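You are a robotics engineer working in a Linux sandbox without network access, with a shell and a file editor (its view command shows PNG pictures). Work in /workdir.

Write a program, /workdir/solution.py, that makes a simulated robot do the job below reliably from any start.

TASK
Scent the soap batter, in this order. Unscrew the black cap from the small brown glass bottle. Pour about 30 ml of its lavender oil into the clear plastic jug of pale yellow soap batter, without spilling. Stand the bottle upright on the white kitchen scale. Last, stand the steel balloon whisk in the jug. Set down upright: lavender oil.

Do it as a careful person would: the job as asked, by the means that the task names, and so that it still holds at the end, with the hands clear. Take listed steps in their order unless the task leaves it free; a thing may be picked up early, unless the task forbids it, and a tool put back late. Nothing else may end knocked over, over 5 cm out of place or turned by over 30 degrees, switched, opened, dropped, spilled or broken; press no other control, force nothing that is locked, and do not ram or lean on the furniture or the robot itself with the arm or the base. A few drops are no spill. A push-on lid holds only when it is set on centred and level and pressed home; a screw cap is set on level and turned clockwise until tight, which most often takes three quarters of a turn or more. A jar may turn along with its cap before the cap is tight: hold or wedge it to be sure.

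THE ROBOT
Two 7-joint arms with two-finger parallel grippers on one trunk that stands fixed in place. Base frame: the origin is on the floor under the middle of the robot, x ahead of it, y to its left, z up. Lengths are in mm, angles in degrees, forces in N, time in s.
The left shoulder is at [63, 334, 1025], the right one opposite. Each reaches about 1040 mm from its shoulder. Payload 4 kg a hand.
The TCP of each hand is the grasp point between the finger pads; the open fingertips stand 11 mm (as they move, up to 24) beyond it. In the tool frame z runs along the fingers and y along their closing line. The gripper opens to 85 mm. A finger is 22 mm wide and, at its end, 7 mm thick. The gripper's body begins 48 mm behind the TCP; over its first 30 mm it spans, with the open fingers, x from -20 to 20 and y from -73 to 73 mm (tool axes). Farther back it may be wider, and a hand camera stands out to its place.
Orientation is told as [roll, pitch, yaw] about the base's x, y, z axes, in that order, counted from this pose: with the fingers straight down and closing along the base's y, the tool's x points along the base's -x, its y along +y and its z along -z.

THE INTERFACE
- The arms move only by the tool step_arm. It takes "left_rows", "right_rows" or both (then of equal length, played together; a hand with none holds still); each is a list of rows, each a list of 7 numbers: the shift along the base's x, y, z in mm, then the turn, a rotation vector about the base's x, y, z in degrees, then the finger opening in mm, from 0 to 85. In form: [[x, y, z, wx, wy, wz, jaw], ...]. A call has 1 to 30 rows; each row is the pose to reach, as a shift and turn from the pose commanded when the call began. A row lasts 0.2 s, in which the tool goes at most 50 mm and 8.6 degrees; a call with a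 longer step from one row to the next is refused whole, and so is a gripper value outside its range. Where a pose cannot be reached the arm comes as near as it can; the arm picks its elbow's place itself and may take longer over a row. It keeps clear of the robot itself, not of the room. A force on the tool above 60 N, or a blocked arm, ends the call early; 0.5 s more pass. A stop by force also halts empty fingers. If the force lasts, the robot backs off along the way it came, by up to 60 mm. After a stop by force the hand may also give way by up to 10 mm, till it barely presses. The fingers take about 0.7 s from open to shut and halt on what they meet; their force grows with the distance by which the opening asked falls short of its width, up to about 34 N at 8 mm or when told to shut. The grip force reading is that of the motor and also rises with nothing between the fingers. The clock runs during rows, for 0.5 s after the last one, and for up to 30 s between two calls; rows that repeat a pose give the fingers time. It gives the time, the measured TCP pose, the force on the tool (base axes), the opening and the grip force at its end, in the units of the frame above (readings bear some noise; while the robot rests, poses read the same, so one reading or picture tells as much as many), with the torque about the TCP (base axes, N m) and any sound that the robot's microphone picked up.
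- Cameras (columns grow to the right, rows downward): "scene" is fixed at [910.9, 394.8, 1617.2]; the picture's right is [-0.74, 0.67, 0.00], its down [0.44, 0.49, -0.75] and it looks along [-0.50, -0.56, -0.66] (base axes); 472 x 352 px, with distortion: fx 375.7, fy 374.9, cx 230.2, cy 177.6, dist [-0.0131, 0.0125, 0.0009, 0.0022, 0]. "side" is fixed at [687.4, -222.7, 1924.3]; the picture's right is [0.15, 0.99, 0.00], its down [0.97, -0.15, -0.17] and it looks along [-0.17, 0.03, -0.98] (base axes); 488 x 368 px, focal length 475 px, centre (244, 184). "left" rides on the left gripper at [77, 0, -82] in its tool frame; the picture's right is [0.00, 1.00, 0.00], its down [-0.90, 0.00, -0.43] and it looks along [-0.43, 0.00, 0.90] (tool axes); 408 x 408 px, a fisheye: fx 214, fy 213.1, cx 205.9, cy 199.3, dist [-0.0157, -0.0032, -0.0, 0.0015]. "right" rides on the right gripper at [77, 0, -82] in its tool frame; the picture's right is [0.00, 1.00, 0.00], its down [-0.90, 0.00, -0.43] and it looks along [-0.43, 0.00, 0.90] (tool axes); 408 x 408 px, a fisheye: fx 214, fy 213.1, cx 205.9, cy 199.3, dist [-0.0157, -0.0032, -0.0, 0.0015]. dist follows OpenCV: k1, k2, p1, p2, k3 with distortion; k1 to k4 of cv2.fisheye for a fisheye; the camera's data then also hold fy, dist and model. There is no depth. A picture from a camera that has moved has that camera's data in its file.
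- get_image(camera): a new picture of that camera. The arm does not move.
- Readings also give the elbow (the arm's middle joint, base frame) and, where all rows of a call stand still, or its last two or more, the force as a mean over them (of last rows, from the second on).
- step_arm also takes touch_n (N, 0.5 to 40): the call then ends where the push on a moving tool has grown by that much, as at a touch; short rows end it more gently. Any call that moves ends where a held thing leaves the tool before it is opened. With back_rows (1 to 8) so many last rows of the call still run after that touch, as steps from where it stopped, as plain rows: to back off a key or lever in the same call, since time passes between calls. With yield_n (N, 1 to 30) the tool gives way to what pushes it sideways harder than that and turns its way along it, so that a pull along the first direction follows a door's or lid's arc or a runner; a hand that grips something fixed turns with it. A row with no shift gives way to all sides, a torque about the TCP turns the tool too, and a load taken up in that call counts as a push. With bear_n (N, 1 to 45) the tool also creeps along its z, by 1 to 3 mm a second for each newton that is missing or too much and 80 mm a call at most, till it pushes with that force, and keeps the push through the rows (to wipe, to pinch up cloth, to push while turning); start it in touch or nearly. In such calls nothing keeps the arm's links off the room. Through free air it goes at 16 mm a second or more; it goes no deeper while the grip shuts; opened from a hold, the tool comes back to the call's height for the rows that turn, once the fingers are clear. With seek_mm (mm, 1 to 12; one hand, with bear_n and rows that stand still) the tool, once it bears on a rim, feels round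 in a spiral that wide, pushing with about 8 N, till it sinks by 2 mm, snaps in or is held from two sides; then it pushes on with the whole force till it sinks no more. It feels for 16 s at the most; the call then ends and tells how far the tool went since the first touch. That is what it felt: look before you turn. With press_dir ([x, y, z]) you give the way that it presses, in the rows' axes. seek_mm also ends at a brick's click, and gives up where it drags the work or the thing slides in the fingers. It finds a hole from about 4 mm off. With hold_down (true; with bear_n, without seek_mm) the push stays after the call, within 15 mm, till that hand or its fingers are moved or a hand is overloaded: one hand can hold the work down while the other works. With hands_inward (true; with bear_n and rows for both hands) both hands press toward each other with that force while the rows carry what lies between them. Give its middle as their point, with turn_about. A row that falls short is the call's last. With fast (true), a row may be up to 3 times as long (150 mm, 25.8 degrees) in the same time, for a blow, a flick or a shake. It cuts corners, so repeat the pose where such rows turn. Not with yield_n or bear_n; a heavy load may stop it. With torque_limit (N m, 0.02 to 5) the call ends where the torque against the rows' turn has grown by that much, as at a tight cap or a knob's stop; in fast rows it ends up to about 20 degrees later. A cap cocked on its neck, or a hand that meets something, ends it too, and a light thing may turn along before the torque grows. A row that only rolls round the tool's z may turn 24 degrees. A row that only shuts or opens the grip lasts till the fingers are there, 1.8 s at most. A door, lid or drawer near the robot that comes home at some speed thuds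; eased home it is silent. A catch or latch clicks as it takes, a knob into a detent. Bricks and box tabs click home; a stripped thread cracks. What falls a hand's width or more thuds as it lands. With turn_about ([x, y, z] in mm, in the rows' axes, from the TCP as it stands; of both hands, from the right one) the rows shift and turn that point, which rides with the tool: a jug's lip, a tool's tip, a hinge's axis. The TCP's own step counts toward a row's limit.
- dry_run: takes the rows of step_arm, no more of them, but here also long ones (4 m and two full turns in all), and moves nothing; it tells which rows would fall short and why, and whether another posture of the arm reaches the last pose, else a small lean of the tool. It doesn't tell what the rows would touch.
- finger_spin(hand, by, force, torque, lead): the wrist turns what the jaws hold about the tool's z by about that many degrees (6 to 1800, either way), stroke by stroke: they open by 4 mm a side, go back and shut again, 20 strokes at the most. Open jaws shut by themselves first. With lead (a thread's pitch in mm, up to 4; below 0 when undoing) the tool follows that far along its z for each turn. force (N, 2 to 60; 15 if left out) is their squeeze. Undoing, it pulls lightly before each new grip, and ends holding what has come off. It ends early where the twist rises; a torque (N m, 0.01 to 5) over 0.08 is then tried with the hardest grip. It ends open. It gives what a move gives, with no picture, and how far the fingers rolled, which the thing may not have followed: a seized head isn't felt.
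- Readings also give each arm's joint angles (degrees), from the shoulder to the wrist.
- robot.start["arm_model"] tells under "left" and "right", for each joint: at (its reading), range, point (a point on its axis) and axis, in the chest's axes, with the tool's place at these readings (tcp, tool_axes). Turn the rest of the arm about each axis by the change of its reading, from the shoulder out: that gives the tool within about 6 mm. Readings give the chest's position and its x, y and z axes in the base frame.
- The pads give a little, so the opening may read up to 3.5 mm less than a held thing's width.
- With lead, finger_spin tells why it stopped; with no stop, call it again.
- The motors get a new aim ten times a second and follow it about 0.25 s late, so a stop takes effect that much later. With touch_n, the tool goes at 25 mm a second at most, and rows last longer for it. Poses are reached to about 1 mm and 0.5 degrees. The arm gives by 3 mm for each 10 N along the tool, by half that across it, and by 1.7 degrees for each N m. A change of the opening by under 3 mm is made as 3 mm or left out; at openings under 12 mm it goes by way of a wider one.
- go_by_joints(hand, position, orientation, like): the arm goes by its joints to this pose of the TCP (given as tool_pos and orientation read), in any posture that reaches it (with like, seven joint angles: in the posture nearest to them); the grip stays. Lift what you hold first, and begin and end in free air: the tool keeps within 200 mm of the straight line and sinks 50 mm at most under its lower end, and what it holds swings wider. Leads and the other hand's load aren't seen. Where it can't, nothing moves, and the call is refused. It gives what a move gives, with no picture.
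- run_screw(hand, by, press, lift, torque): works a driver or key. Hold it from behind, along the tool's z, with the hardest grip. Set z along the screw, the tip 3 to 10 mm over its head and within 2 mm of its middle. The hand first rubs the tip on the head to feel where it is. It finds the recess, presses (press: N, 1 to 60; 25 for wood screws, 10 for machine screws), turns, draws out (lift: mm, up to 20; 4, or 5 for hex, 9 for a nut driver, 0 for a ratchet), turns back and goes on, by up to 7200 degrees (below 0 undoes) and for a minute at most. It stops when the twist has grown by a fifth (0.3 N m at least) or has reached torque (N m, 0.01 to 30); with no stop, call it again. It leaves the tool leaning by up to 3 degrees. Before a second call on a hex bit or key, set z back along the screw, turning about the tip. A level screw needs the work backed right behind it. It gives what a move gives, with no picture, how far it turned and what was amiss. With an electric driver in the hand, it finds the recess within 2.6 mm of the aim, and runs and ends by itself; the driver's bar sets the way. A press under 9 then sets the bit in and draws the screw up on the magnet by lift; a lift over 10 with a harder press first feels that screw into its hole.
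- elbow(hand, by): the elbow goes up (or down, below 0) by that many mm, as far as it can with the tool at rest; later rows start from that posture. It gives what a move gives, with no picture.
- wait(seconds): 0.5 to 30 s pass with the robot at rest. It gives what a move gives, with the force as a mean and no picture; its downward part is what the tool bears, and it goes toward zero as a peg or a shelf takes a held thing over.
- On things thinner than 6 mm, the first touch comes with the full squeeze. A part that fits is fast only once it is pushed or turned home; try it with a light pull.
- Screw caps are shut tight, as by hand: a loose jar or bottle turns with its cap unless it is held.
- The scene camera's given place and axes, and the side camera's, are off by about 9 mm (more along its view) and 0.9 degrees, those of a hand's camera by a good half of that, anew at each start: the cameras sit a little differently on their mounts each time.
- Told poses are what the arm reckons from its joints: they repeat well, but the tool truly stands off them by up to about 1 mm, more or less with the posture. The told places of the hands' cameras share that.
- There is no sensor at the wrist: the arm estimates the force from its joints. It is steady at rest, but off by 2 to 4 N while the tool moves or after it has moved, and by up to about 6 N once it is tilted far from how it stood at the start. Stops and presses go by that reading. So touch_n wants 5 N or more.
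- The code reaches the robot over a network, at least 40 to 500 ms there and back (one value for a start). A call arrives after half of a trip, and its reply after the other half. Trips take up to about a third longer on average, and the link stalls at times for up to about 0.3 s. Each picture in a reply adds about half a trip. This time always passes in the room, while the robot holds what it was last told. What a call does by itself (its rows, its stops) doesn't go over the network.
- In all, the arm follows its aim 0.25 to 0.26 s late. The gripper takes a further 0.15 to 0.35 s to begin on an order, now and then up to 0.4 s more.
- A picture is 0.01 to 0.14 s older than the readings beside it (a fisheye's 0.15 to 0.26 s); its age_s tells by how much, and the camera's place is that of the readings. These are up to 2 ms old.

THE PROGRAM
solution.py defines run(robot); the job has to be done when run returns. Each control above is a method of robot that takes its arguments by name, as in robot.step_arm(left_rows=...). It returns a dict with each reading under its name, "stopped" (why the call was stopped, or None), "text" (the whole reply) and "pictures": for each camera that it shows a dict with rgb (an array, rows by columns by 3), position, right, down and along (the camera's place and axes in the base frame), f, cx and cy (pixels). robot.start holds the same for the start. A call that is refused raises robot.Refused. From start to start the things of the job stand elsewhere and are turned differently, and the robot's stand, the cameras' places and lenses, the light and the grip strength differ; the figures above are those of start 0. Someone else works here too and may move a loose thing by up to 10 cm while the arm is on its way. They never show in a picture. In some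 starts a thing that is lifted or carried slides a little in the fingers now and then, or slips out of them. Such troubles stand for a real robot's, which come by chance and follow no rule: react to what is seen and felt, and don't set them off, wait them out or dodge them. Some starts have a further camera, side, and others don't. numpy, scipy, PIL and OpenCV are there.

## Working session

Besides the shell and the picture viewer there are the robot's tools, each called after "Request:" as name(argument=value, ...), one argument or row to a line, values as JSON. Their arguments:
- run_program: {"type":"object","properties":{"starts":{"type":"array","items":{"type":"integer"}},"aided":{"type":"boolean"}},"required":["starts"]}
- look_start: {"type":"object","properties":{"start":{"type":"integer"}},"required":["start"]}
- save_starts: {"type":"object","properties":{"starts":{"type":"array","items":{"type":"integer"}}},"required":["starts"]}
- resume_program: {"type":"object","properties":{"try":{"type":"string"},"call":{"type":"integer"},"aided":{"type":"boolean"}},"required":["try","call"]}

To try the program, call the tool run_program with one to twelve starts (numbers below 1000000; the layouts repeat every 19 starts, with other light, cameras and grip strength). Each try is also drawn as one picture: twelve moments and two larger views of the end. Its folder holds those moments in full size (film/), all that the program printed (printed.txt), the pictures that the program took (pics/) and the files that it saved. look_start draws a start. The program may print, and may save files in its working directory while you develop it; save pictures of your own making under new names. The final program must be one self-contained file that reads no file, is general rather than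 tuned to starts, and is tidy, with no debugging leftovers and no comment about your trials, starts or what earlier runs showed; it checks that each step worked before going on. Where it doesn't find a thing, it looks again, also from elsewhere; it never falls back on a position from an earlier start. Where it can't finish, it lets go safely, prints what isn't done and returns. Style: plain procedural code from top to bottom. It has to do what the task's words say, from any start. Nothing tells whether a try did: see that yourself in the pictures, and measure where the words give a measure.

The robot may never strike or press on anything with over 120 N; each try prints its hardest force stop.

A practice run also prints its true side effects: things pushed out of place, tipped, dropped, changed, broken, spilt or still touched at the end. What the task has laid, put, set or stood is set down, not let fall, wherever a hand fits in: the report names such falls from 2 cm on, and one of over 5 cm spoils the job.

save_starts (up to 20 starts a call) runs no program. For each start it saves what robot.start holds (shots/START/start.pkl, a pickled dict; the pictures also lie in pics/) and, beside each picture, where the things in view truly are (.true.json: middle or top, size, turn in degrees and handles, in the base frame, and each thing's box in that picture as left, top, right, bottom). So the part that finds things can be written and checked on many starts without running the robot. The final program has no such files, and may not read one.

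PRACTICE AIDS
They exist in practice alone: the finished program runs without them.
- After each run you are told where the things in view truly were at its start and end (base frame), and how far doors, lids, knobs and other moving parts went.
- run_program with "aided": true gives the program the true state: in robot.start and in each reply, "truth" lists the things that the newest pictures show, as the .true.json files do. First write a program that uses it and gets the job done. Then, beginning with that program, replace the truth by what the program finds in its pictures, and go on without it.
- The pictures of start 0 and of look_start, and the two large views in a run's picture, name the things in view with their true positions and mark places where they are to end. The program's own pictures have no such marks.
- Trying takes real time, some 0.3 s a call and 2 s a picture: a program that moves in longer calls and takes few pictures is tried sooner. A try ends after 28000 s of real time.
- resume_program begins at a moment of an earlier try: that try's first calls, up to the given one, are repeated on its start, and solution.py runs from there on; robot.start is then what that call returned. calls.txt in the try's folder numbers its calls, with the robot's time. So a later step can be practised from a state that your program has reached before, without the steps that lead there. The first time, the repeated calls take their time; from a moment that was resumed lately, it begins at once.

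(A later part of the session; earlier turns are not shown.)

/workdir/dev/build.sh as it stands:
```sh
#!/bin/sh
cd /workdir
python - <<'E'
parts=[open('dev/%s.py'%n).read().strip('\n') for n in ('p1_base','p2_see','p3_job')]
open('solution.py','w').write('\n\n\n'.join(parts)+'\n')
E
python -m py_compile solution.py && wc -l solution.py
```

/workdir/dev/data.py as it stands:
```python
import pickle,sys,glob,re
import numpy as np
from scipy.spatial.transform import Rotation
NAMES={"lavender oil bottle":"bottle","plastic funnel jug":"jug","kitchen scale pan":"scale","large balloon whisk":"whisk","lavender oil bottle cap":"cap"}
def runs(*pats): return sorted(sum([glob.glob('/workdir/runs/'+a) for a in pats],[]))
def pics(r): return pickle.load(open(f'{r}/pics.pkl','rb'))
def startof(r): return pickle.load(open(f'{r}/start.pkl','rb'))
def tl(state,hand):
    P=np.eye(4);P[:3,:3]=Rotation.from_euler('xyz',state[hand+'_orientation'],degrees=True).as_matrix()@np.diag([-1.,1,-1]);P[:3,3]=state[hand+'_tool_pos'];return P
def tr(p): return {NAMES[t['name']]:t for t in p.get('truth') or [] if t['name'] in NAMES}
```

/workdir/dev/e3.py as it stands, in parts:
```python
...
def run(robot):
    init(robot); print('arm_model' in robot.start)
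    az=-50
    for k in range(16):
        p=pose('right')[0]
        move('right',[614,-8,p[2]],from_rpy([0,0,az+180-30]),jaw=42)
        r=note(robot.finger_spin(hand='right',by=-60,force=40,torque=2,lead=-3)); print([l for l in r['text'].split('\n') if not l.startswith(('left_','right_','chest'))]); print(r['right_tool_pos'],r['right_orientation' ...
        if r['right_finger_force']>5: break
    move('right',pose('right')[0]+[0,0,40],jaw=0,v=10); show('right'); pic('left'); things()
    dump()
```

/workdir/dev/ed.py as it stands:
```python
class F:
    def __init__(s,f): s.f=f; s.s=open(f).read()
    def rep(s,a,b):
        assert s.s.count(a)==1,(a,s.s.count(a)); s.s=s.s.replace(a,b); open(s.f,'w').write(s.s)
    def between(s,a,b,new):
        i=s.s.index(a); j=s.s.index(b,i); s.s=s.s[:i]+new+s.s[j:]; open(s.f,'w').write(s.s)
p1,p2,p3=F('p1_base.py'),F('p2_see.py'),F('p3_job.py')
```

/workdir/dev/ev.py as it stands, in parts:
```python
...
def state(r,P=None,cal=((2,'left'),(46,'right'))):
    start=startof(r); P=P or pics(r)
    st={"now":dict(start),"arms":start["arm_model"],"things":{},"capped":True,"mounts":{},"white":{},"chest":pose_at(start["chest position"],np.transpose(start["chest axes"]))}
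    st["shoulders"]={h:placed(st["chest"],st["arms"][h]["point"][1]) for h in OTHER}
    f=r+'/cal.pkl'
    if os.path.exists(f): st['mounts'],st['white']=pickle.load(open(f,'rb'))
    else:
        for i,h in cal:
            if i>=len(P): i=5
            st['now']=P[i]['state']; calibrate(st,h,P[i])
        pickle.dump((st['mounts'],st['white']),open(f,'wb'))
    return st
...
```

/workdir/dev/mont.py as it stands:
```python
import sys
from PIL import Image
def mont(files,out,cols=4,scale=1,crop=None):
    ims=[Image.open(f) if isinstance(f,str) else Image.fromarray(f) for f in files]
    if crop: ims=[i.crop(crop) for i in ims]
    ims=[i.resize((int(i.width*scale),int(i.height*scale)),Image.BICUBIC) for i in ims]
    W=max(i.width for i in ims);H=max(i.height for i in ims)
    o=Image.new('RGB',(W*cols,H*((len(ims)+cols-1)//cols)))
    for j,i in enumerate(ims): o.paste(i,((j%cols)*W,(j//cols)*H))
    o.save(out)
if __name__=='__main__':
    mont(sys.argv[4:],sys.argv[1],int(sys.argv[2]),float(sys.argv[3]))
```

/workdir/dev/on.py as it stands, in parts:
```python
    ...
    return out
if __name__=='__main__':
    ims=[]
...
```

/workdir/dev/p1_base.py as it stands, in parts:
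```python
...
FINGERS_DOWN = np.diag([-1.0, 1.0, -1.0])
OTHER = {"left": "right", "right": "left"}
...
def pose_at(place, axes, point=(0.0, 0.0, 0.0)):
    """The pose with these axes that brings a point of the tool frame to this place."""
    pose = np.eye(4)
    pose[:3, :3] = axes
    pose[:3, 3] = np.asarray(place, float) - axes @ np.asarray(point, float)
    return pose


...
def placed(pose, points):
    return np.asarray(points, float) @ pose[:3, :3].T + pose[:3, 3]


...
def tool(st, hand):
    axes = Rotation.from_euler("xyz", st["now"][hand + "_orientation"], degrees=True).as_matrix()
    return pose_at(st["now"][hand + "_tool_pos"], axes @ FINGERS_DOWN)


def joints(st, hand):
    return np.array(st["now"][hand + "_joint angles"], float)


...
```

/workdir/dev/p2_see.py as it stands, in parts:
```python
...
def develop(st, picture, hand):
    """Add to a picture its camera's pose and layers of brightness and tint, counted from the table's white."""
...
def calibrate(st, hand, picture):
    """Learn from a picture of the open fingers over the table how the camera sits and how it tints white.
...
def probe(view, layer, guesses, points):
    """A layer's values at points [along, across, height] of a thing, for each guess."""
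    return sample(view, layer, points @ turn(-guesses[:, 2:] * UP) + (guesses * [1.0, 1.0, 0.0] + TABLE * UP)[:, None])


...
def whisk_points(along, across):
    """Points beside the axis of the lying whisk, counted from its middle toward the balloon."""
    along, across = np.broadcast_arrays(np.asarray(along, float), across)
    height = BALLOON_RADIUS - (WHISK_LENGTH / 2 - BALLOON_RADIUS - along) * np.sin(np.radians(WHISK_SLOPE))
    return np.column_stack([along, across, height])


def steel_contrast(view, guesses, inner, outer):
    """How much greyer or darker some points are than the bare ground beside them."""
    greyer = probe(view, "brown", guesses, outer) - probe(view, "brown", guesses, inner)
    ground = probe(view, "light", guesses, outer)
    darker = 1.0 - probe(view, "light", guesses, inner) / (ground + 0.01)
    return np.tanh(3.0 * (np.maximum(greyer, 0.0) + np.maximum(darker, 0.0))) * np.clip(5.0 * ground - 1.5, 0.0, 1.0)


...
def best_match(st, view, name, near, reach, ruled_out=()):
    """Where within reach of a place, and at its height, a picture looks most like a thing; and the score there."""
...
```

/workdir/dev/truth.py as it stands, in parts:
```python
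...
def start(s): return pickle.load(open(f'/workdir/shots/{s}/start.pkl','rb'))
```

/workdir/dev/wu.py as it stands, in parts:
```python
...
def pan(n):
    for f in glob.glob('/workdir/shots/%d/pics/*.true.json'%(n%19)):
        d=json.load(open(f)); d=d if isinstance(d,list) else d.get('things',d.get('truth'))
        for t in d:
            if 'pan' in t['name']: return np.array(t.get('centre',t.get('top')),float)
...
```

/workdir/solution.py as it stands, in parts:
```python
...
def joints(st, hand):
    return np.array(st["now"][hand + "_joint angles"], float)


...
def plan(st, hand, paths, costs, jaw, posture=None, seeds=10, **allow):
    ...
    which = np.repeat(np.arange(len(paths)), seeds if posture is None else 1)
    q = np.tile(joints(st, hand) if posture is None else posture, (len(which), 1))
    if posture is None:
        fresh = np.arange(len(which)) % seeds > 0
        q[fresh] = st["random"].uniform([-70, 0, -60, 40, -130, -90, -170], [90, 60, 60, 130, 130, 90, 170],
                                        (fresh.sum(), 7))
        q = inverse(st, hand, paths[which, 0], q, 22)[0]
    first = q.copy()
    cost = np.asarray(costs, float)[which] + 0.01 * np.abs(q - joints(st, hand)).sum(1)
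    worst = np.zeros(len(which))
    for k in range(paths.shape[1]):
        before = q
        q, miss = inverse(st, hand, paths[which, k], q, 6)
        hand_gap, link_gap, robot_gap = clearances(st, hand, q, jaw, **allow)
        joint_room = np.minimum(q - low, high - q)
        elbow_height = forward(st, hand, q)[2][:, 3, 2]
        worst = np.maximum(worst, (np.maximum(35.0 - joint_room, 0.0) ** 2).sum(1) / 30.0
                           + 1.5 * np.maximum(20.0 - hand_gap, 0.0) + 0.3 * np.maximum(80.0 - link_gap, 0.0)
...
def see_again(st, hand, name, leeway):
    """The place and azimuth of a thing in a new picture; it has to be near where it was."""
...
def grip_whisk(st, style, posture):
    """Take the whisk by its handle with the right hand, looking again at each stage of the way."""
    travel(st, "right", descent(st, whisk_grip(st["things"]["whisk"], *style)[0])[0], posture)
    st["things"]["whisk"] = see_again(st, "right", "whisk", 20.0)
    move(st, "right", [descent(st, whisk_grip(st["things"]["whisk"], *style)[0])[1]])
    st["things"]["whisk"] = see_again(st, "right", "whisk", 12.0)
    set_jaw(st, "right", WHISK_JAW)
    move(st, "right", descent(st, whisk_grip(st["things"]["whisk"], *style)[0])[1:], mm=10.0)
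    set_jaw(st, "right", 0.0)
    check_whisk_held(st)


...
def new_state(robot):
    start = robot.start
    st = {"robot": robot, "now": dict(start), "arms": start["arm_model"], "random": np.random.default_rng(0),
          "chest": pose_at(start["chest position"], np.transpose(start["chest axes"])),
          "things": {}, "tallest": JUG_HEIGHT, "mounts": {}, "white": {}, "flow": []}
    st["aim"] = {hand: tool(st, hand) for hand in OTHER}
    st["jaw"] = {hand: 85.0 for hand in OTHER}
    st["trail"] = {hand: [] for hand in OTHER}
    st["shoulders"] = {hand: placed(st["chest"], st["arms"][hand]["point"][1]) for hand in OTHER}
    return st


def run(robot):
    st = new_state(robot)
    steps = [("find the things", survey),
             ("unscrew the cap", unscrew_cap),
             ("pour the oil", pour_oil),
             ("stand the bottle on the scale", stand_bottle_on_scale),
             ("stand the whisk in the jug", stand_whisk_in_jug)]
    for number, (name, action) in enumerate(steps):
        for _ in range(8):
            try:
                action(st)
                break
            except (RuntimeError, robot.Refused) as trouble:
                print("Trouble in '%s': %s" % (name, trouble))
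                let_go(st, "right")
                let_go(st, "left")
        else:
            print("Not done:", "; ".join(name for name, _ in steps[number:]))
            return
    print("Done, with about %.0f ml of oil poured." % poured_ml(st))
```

View /workdir/dev/b.png

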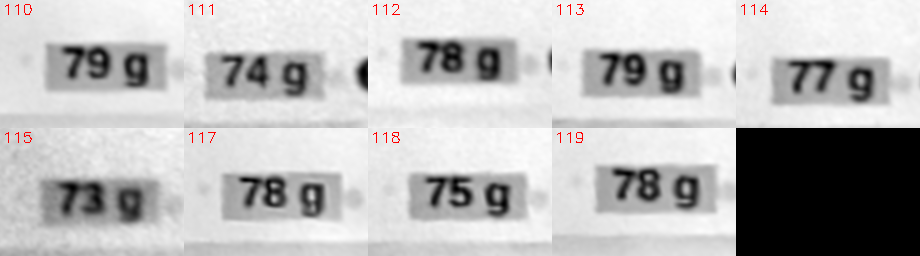

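View /workdir/dev/a.png

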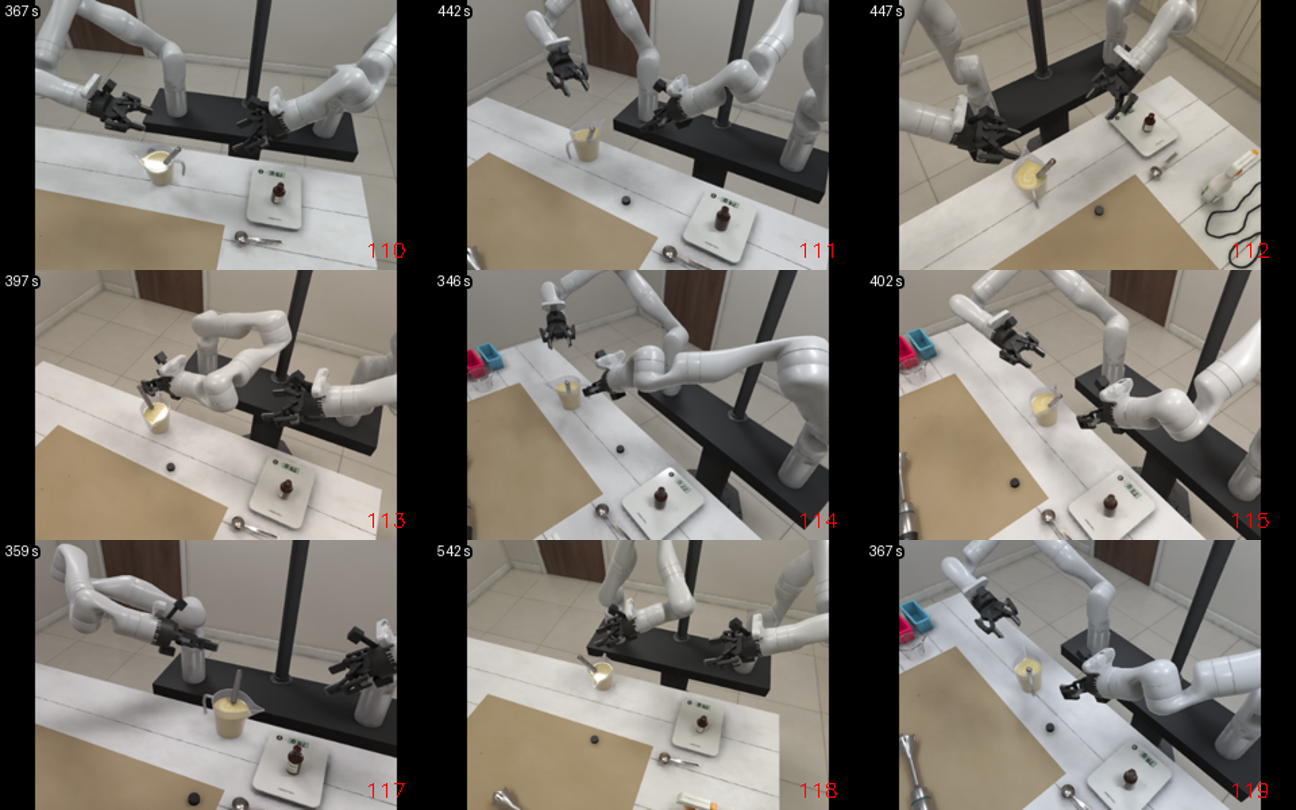

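```bash
cd /workdir/dev && python - <<'EOF'
import sys; sys.argv=['x']
from ev import *
import json
from PIL import Image
for f in sorted(glob.glob('/workdir/runs/021_start116/pics/*_left.json'),key=lambda f:int(f.split('/')[-1].split('_')[0]))[-3:]: print(f,json.load(open(f))['position'])
r='/workdir/runs/021_start111'
fs=sorted(glob.glob(r+'/pics/*_right.png'),key=lambda f:int(f.split('/')[-1].split('_')[0]))
ims=[]
for f in fs[-17:-1]:
    v=json.load(open(f[:-3]+'json')); print(f.split('/')[-1],v['position'],v['along'])
    ims.append(cv2.putText(np.array(Image.open(f).convert('RGB')),f.split('/')[-1][:3],(5,25),0,.8,(255,0,0),2))
mont(ims,'a.png',4,.8)
EOF
```

```text
/workdir/runs/021_start116/pics/171_left.json [507.3, -122.7, 1017.7]
/workdir/runs/021_start116/pics/206_left.json [522.1, 322.6, 1104.1]
/workdir/runs/021_start116/pics/255_left.json [464.4, 102.7, 1163.5]
250_right.png [753.5, -305.0, 1104.5] [0.198, 0.1504, -0.9686]
255_right.png [733.3, -111.1, 1050.3] [0.5123, -0.5126, -0.689]
257_right.png [758.3, -103.5, 922.6] [0.5128, -0.513, -0.6884]
265_right.png [448.5, -406.8, 1103.9] [0.0008, -0.0019, -1.0]
269_right.png [753.3, -305.4, 1104.7] [0.1959, 0.1528, -0.9687]
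270_right.png [753.2, -305.5, 1104.9] [0.1962, 0.1529, -0.9686]
274_right.png [734.2, -110.9, 1050.0] [0.5114, -0.5158, -0.6874]
276_right.png [759.5, -103.8, 922.7] [0.5126, -0.5158, -0.6864]
285_right.png [448.5, -406.5, 1104.3] [-0.0011, -0.0019, -1.0]
288_right.png [753.3, -304.9, 1104.4] [0.1985, 0.1492, -0.9687]
289_right.png [753.3, -304.9, 1104.5] [0.1987, 0.1491, -0.9687]
293_right.png [732.8, -110.9, 1049.8] [0.5152, -0.5106, -0.6884]
295_right.png [759.6, -104.0, 923.5] [0.5145, -0.5131, -0.6871]
307_right.png [714.6, -341.3, 1104.3] [-0.0027, -0.0013, -1.0]
311_right.png [592.2, -240.2, 1075.1] [0.446, -0.2314, -0.8646]
313_right.png [617.9, -239.8, 945.5] [0.4469, -0.2234, -0.8662]
```

View /workdir/dev/a.png

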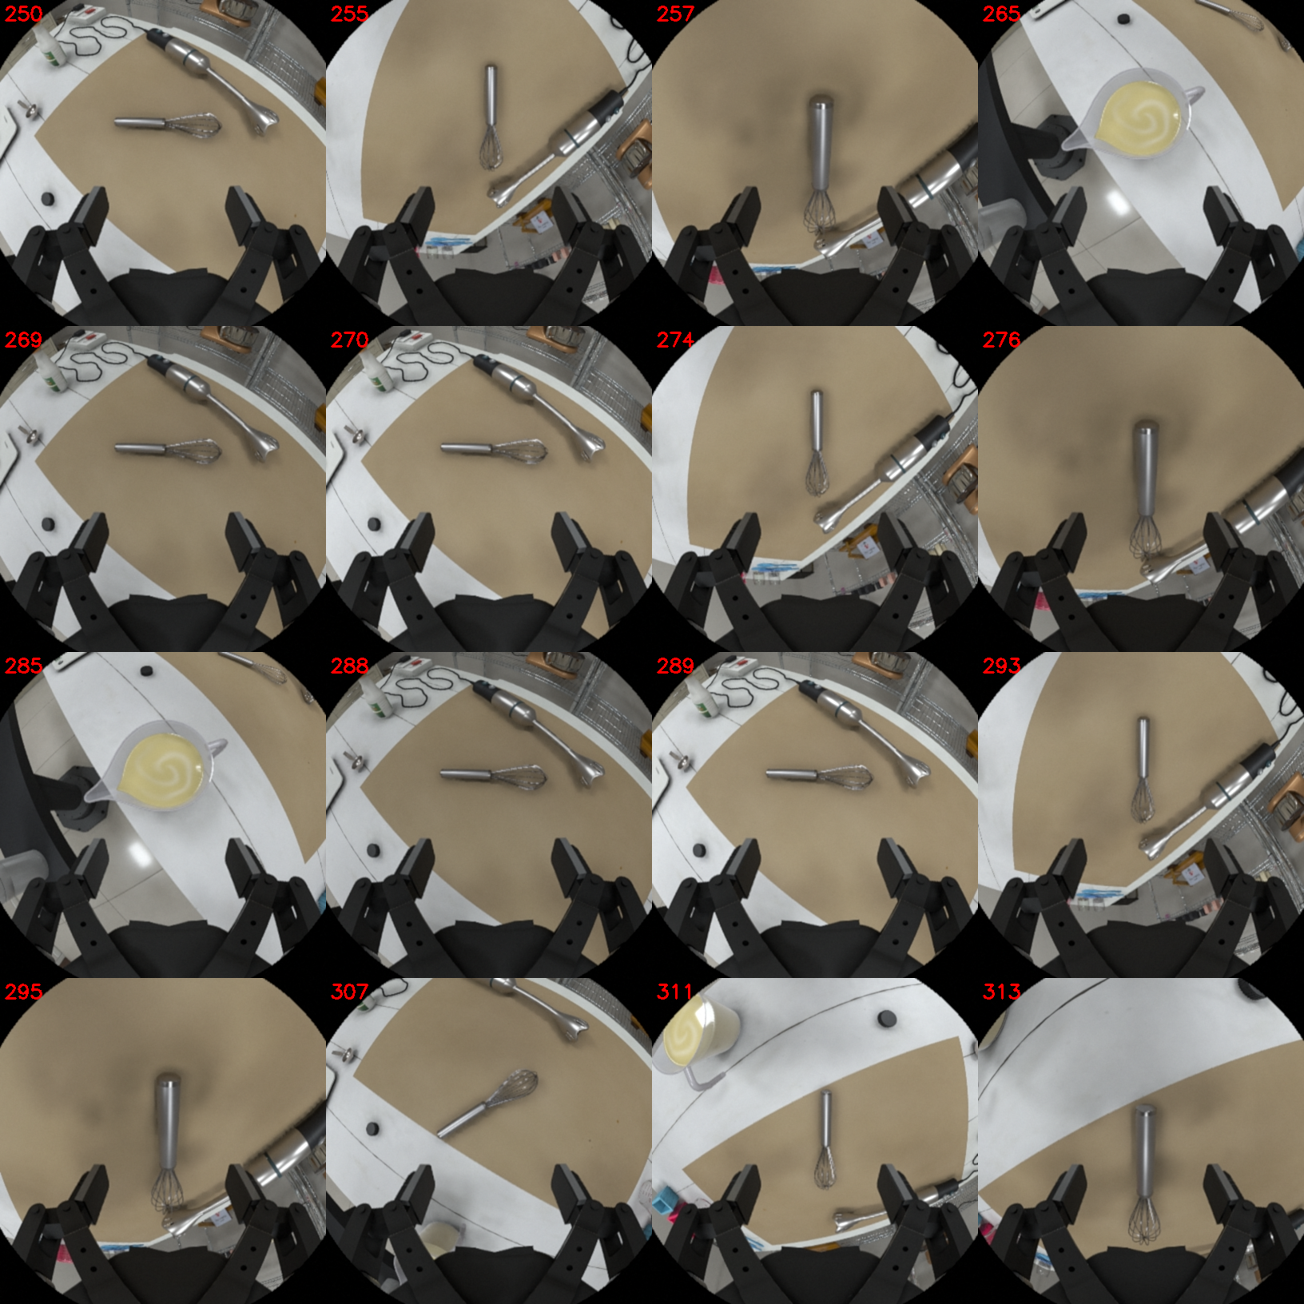

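Request:
save_starts(
  starts=[100,101,102,103,104,106,107,108,109,110,111,112,113,114,115,116,117,118,119],
)

```text
shots/100: start.pkl, pics/000_scene.true.json, pics/000_right.true.json, pics/000_left.true.json, pics/000_side.true.json
shots/101: start.pkl, pics/000_scene.true.json, pics/000_right.true.json, pics/000_left.true.json, pics/000_side.true.json
shots/102: start.pkl, pics/000_scene.true.json, pics/000_right.true.json, pics/000_left.true.json, pics/000_side.true.json
shots/103: start.pkl, pics/000_scene.true.json, pics/000_right.true.json, pics/000_left.true.json, pics/000_side.true.json
shots/104: start.pkl, pics/000_scene.true.json, pics/000_right.true.json, pics/000_left.true.json, pics/000_side.true.json
shots/106: start.pkl, pics/000_scene.true.json, pics/000_right.true.json, pics/000_left.true.json, pics/000_side.true.json
shots/107: start.pkl, pics/000_scene.true.json, pics/000_right.true.json, pics/000_left.true.json, pics/000_side.true.json
shots/108: start.pkl, pics/000_scene.true.json, pics/000_right.true.json, pics/000_left.true.json, pics/000_side.true.json
shots/109: start.pkl, pics/000_scene.true.json, pics/000_right.true.json, pics/000_left.true.json, pics/000_side.true.json
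shots/110: start.pkl, pics/000_scene.true.json, pics/000_right.true.json, pics/000_left.true.json, pics/000_side.true.json
shots/111: start.pkl, pics/000_scene.true.json, pics/000_right.true.json, pics/000_left.true.json, pics/000_side.true.json
shots/112: start.pkl, pics/000_scene.true.json, pics/000_right.true.json, pics/000_left.true.json, pics/000_side.true.json
shots/113: start.pkl, pics/000_scene.true.json, pics/000_right.true.json, pics/000_left.true.json, pics/000_side.true.json
shots/114: start.pkl, pics/000_scene.true.json, pics/000_right.true.json, pics/000_left.true.json, pics/000_side.true.json
shots/115: start.pkl, pics/000_scene.true.json, pics/000_right.true.json, pics/000_left.true.json, pics/000_side.true.json
shots/116: start.pkl, pics/000_scene.true.json, pics/000_right.true.json, pics/000_left.true.json, pics/000_side.true.json
shots/117: start.pkl, pics/000_scene.true.json, pics/000_right.true.json, pics/000_left.true.json, pics/000_side.true.json
shots/118: start.pkl, pics/000_scene.true.json, pics/000_right.true.json, pics/000_left.true.json, pics/000_side.true.json
shots/119: start.pkl, pics/000_scene.true.json, pics/000_right.true.json, pics/000_left.true.json, pics/000_side.true.json
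```

```bash
cd /workdir/dev && cat > pl.py <<'EOF'
# offline views for runs of the plain program (needs shots/N/start.pkl)
from ev import *
import json,warnings; warnings.simplefilter('ignore')
from PIL import Image
def campose(p): return pose_at(p['position'],Rotation.from_matrix(np.column_stack([p['right'],p['down'],p['along']])).as_matrix())
def plain(r,hand='right'):
    n=int(r.split('start')[-1]); start=pickle.load(open('/workdir/shots/%d/start.pkl'%n,'rb'))
    st={"now":dict(start),"arms":start["arm_model"],"things":{},"mounts":{},"white":{},"chest":pose_at(start["chest position"],np.transpose(start["chest axes"]))}
    st["shoulders"]={h:placed(st["chest"],st["arms"][h]["point"][1]) for h in OTHER}
    st['told']=np.linalg.inv(tool(st,hand))@campose(start['pictures'][hand])
    st['now'][OTHER[hand]+'_joint angles']=[0,0,0,0,0,0,0]
    P={}
    for f in sorted(glob.glob(r+'/pics/*_%s.json'%hand),key=lambda f:int(f.split('/')[-1].split('_')[0])):
        k=int(f.split('/')[-1].split('_')[0])
        if k: P[k]=dict(json.load(open(f)),rgb=np.array(Image.open(f[:-4]+'png').convert('RGB')))
    def put(p):
        T=campose(p)@np.linalg.inv(st['told']); st['now'][hand+'_tool_pos']=T[:3,3]
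        st['now'][hand+'_orientation']=Rotation.from_matrix(T[:3,:3]@FINGERS_DOWN).as_euler('xyz',degrees=True)
    for k in P:
        put(P[k])
        if calibrate(st,hand,P[k]): break
    def view(k): put(P[k]); return develop(st,P[k],hand)
    return st,P,view
if __name__=='__main__':
    st,P,view=plain('/workdir/runs/021_start111')
    for k in (250,255,257,274,276,293,295):
        v=view(k); th,m=best_match(st,v,'whisk',np.array([864.,-223,800]),24.)
        g=np.array([[*th['place'][:2],th['azimuth']]]); across=np.array([-4.,0,4])
        butt=steel_contrast(v,g,whisk_points(-98.,across),whisk_points(-112.,across))
        ground=probe(v,"light",g,whisk_points([-116,-85,-45,-5,35,80,118,80,35,-5,-45,-85],[0,24,24,24,30,38,0,-38,-30,-24,-24,-24]))
        print(k,th['place'],round(th['azimuth'],1),round(m,3),'butt',np.round(butt.mean(),2),'ground',(100*ground[0]).round())
EOF
python pl.py
```

```text
250 [ 865.4 -218.9  800. ] 300.4 0.529 butt 0.79 ground [73. 70. 69. 68. 70. 67. 70. 73. 69. 67. 67. 68.]
255 [ 861.9 -218.9  800. ] 302.2 0.701 butt 0.89 ground [76. 75. 72. 74. 75. 74. 72. 69. 72. 74. 75. 76.]
257 [ 868.1 -229.2  800. ] 300.0 0.442 butt 0.8 ground [74. 80. 90. 83. 93. 87. 83. 95. 88. 81. 81. 85.]
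274 [ 862.5 -219.2  800. ] 302.2 0.698 butt 0.9 ground [76. 74. 73. 73. 74. 73. 72. 69. 72. 74. 75. 77.]
276 [ 869.9 -230.1  800. ] 299.2 0.427 butt 0.82 ground [73. 79. 92. 83. 93. 89. 87. 96. 87. 81. 80. 86.]
293 [ 862.5 -219.   800. ] 302.2 0.709 butt 0.91 ground [76. 75. 72. 74. 75. 74. 72. 69. 72. 74. 75. 76.]
295 [ 866.9 -226.   800. ] 299.2 0.43 butt 0.91 ground [83. 76. 94. 78. 92. 95. 84. 94. 86. 82. 82. 86.]
```

```bash
cd /workdir/dev && sed -i "s#'/workdir/shots/%d/pics/\*.true.json'%(n%19)#'/workdir/shots/%d/pics/*.true.json'%(n if os.path.exists('/workdir/shots/%d'%n) else n%19)#" wu.py && python - <<'EOF'
import sys; sys.argv=['x']
from pl import *
ims=[]
for n,cnt in ((118,14),(113,4)):
    r='/workdir/runs/021_start%d'%n
    st,P,view=plain(r)
    for k in list(P)[-cnt:]:
        v=view(k); print(n,k,tool(st,'right')[:3,3],st['now']['right_orientation'])
        ims.append(cv2.putText(P[k]['rgb'].copy(),'%d/%d'%(n,k),(5,25),0,.8,(255,0,0),2))
mont(ims,'a.png',6,.55)
EOF
tail -92 ../runs/021_start118/calls.txt | awk '{printf "%s:%s:%s ",$1,$2,substr($4,1,2)}'
```

```text
118 229 [ 700.3 -228.3  991.4] [   0.1   40.3 -134.7]
118 230 [ 700.3 -228.3  991.4] [   0.1   40.3 -134.7]
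118 236 [ 767.4 -163.1 1000.3] [-12.1   0.2  98.3]
118 238 [ 794.7 -160.   872.6] [-11.8   0.2  98.8]
118 253 [ 342.7 -181.8  996.5] [ -0.3  25.4 133.4]
118 257 [660.6 -89.5 991.7] [ -0.4  39.9 164.8]
118 260 [ 640.5 -180.2  991.4] [ -0.3  40.  157.1]
118 263 [ 697.6 -283.8 1000.5] [ 0.1 -4.9 39.2]
118 265 [ 722.5 -280.8  869.4] [ 0.1 -4.9 39.2]
118 278 [ 342.7 -189.1  996.6] [ -0.4  25.3 131.8]
118 281 [ 640.6 -180.1  992. ] [ -0.6  39.8 156.7]
118 286 [ 688.1 -280.3 1000. ] [ 0.1 -4.5 40.6]
118 288 [ 713.9 -276.5  870. ] [-0.1 -4.6 40.6]
118 308 [ 394.7 -229.6 1009.8] [ -0.5  65.1 108.4]
113 243 [ 677.2 -344.1  991.6] [   0.    25.3 -114.1]
113 246 [ 682.6 -204.2  999.8] [  0.1  -4.8 -88.1]
113 248 [ 710.8 -201.8  869.8] [  0.1  -4.8 -88.2]
113 267 [ 485.8 -310.8 1010.3] [-0.1 64.9 73.7]
176:343.1:st 177:346.6:st 178:351.4:go 179:352.5:st 180:354.1:st 181:356.2:go 182:357.4:st 183:357.8:ge 184:362.0:go 185:365.9:go 186:369.5:go 187:370.7:st 188:376.0:go 189:377.2:st 190:377.6:ge 191:382.3:go 192:383.4:st 193:383.9:ge 194:385.2:ge 195:388.8:go 196:391.8:go 197:395.1:go 198:396.3:st 199:396.7:ge 200:399.8:st 201:400.3:ge 202:403.2:st 203:405.3:st 204:406.9:st 205:413.7:st 206:415.3:st 207:417.0:st 208:418.5:st 209:420.7:st 210:422.9:st 211:424.0:st 212:425.7:st 213:430.2:go 214:431.3:st 215:431.8:ge 216:434.8:go 217:436.0:st 218:436.4:ge 219:439.8:go 220:441.8:st 221:442.2:ge 222:449.6:go 223:450.7:st 224:451.2:ge 225:454.3:st 226:454.7:ge 227:457.6:st 228:459.8:st 229:461.3:st 230:463.2:st 231:465.0:st 232:467.1:st 233:468.9:st 234:470.0:st 235:471.8:st 236:475.8:go 237:477.0:st 238:477.4:ge 239:480.8:go 240:482.0:st 241:482.4:ge 242:488.1:go 243:491.6:go 244:492.7:st 245:493.2:ge 246:496.1:st 247:496.5:ge 248:499.4:st 249:501.6:st 250:503.1:st 251:506.6:st 252:512.0:st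 253:516.4:go 254:518.4:go 255:519.6:st 256:520.0:ge 257:522.9:st 258:526.9:st 259:528.4:st 260:529.9:st 261:531.8:st 262:533.2:st 263:534.8:st 264:536.5:st 265:538.9:st 266:539.4:ge 267:541.4:st 
```

View /workdir/dev/a.png

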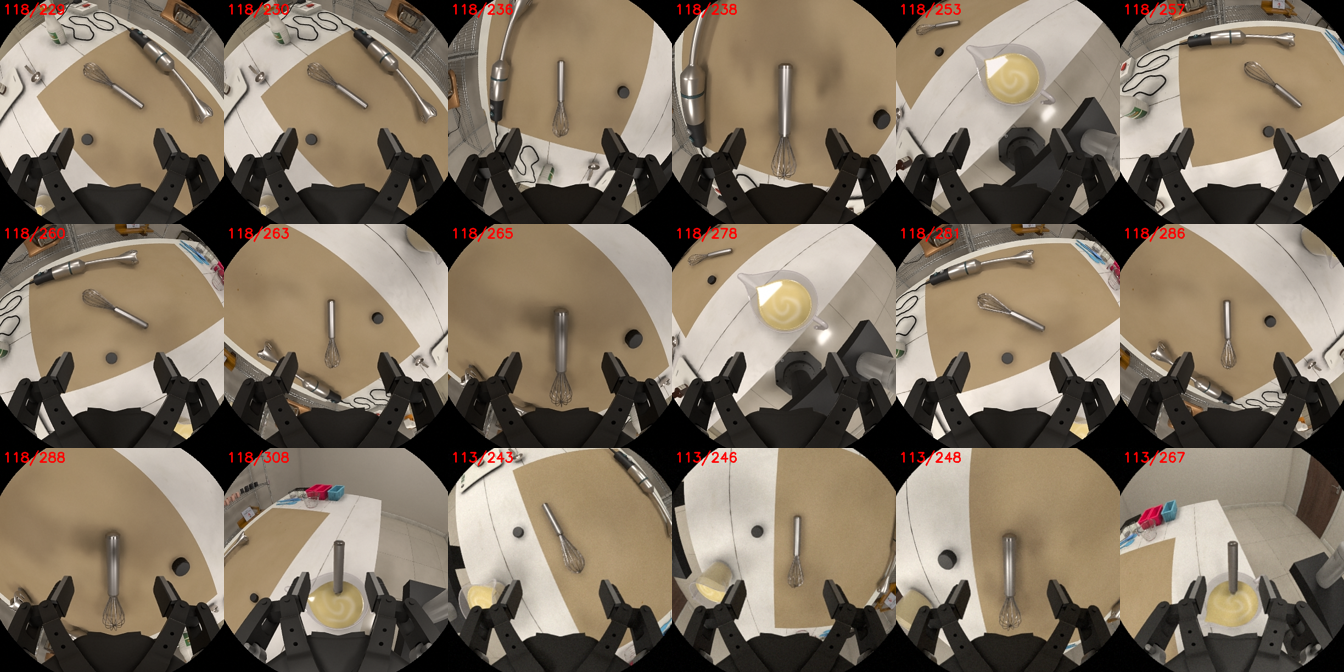

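```bash
cd /workdir/dev && python - <<'EOF'
from ed import *
p3.rep('see_again(st, "right", "whisk", 12.0)','see_again(st, "right", "whisk", 20.0)')
p1.rep('''    cost = np.asarray(costs, float)[which] + 0.01 * np.abs(q - joints(st, hand)).sum(1)
''','''    variety = st["random"].uniform(0.0, 6.0 * st["attempt"], len(paths))  # a step that is repeated tries other ways
    cost = (variety + costs)[which] + 0.01 * np.abs(q - joints(st, hand)).sum(1)
''')
p3.rep('''"white": {}, "flow": []}''','''"white": {}, "flow": [], "attempt": 0}''')
p3.rep('''        for _ in range(8):
            try:
''','''        for attempt in range(8):
            st["attempt"] = attempt
            try:
''')
EOF
sh build.sh; cd ..; rm -rf __pycache__; awk 'length>120 {print FNR": "$0}' solution.py; cat dev/fk.sh; cd dev; timeout 550 sh fk.sh whisk 3 2>&1 | cut -c1-150 | tail -22
```

```text
1294 solution.py
582:     slim = np.minimum(*[steel_contrast(view, guesses, whisk_points(handle, 5.5 * side), whisk_points(handle, 17.0 * side))
(timeout 550 python fake.py "range(0,19,2)" $@ > /tmp/a.txt 2>&1 & timeout 550 python fake.py "range(1,19,2)" $@ > /tmp/b.txt 2>&1; wait); cat /tmp/a.txt /tmp/b.txt | cut -c1-380
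0 cpu 6 t 301 10 tilt_until_poured moved whisk [ 638. -213.  800.] | grip_whisk(150.0, -10, 0.0) bite 9.2 | Done
2 cpu 5 t 304 4 lower_whisk moved whisk [ 723. -210.  800.] | grip_whisk(138.0, -10, 0.0) bite 10.2 | Done
4 cpu 7 t 357 10 tilt_until_poured lay_whisk_nearer | grip_whisk(112.0, -5, 12.0) bite 8.5 | moved whisk [ 867. -173.  800.] | Trouble in 'stand the w
6 cpu 6 t 332 10 tilt_until_poured grip_whisk(138.0, 0, 6.0) bite 7.9 | moved whisk [ 755. -151.  800.] | Trouble in 'stand the whisk in the jug': the
8 cpu 6 t 332 8 set_jaw grip_whisk(138.0, -10, 0.0) bite 10.2 | moved whisk [ 644. -272.  800.] | Trouble in 'stand the whisk in the jug': the whisk i
10 cpu 6 t 348 10 tilt_until_poured lay_whisk_nearer | grip_whisk(112.0, -5, -12.0) bite 8.5 | moved whisk [ 861. -125.  800.] | Trouble in 'stand the
12 cpu 7 t 325 10 tilt_until_poured grip_whisk(138.0, 10, 0.0) bite 8.7 | moved whisk [721. -79. 800.] | Trouble in 'stand the whisk in the jug': the 
14 cpu 5 t 305 9 tilt_until_poured moved whisk [ 700. -260.  800.] | grip_whisk(138.0, 0, 0.0) bite 10.3 | Done
16 cpu 6 t 326 10 tilt_until_poured lay_whisk_nearer | grip_whisk(112.0, 15, -12.0) bite 5.0 | moved whisk [ 766. -234.  800.] | Trouble in 'stand the
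18 cpu 7 t 357 9 set_jaw lay_whisk_nearer | grip_whisk(112.0, -15, 0.0) bite 11.5 | moved whisk [ 785. -348.  800.] | Trouble in 'stand the whisk in t
1 cpu 7 t 330 10 tilt_until_poured grip_whisk(138.0, 0, 0.0) bite 10.3 | moved whisk [ 772. -265.  800.] | Trouble in 'stand the whisk in the jug': th
3 cpu 5 t 306 10 tilt_until_poured moved whisk [ 550. -202.  800.] | grip_whisk(150.0, 10, 0.0) bite 7.6 | Done
5 cpu 7 t 338 10 tilt_until_poured grip_whisk(150.0, -10, 6.0) bite 6.8 | moved whisk [ 698. -225.  800.] | Trouble in 'stand the whisk in the jug': t
7 cpu 7 t 369 10 tilt_until_poured lay_whisk_nearer | grip_whisk(112.0, -5, -20.0) bite 5.4 | moved whisk [ 812. -458.  800.] | Trouble in 'stand the 
9 cpu 5 t 355 10 tilt_until_poured lay_whisk_nearer | grip_whisk(112.0, -5, 12.0) bite 8.5 | moved whisk [ 884. -166.  800.] | Trouble in 'stand the w
11 cpu 6 t 304 10 tilt_until_poured moved whisk [ 651. -200.  800.] | grip_whisk(138.0, 0, 0.0) bite 10.3 | Done
13 cpu 7 t 358 4 lower_whisk lay_whisk_nearer | grip_whisk(112.0, -25, 0.0) bite 10.1 | moved whisk [726. -85. 800.] | Trouble in 'stand the whisk in 
15 cpu 4 t 300 5 turn_cap_off moved whisk [ 771. -280.  800.] | grip_whisk(150.0, -10, -6.0) bite 6.8 | Done
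17 cpu 6 t 303 10 tilt_until_poured moved whisk [705. -18. 800.] | grip_whisk(138.0, 10, 0.0) bite 8.7 | Done
```

```bash
cd /workdir/dev && echo whisk $(cat /tmp/a.txt /tmp/b.txt | grep -c 'Done$') && python - <<'EOF'
from ed import *
p2.rep('''    slim = np.minimum(*[steel_contrast(view, guesses, whisk_points(handle, 5.5 * side), whisk_points(handle, 17.0 * side))
                        for side in (1, -1)])''','''    slim = np.minimum(*[steel_contrast(view, guesses, whisk_points(handle, 5.5 * side),
                                       whisk_points(handle, 17.0 * side)) for side in (1, -1)])''')
EOF
sh build.sh; rm -rf ../__pycache__; cp ../solution.py final_v3.py; for k in bottle jug scale; do sh fk.sh $k 5 >/dev/null 2>&1; echo $k $(cat /tmp/a.txt /tmp/b.txt | grep -c 'Done$'); done
```

```text
whisk 19
1294 solution.py
bottle 19
jug 19
scale 19
```

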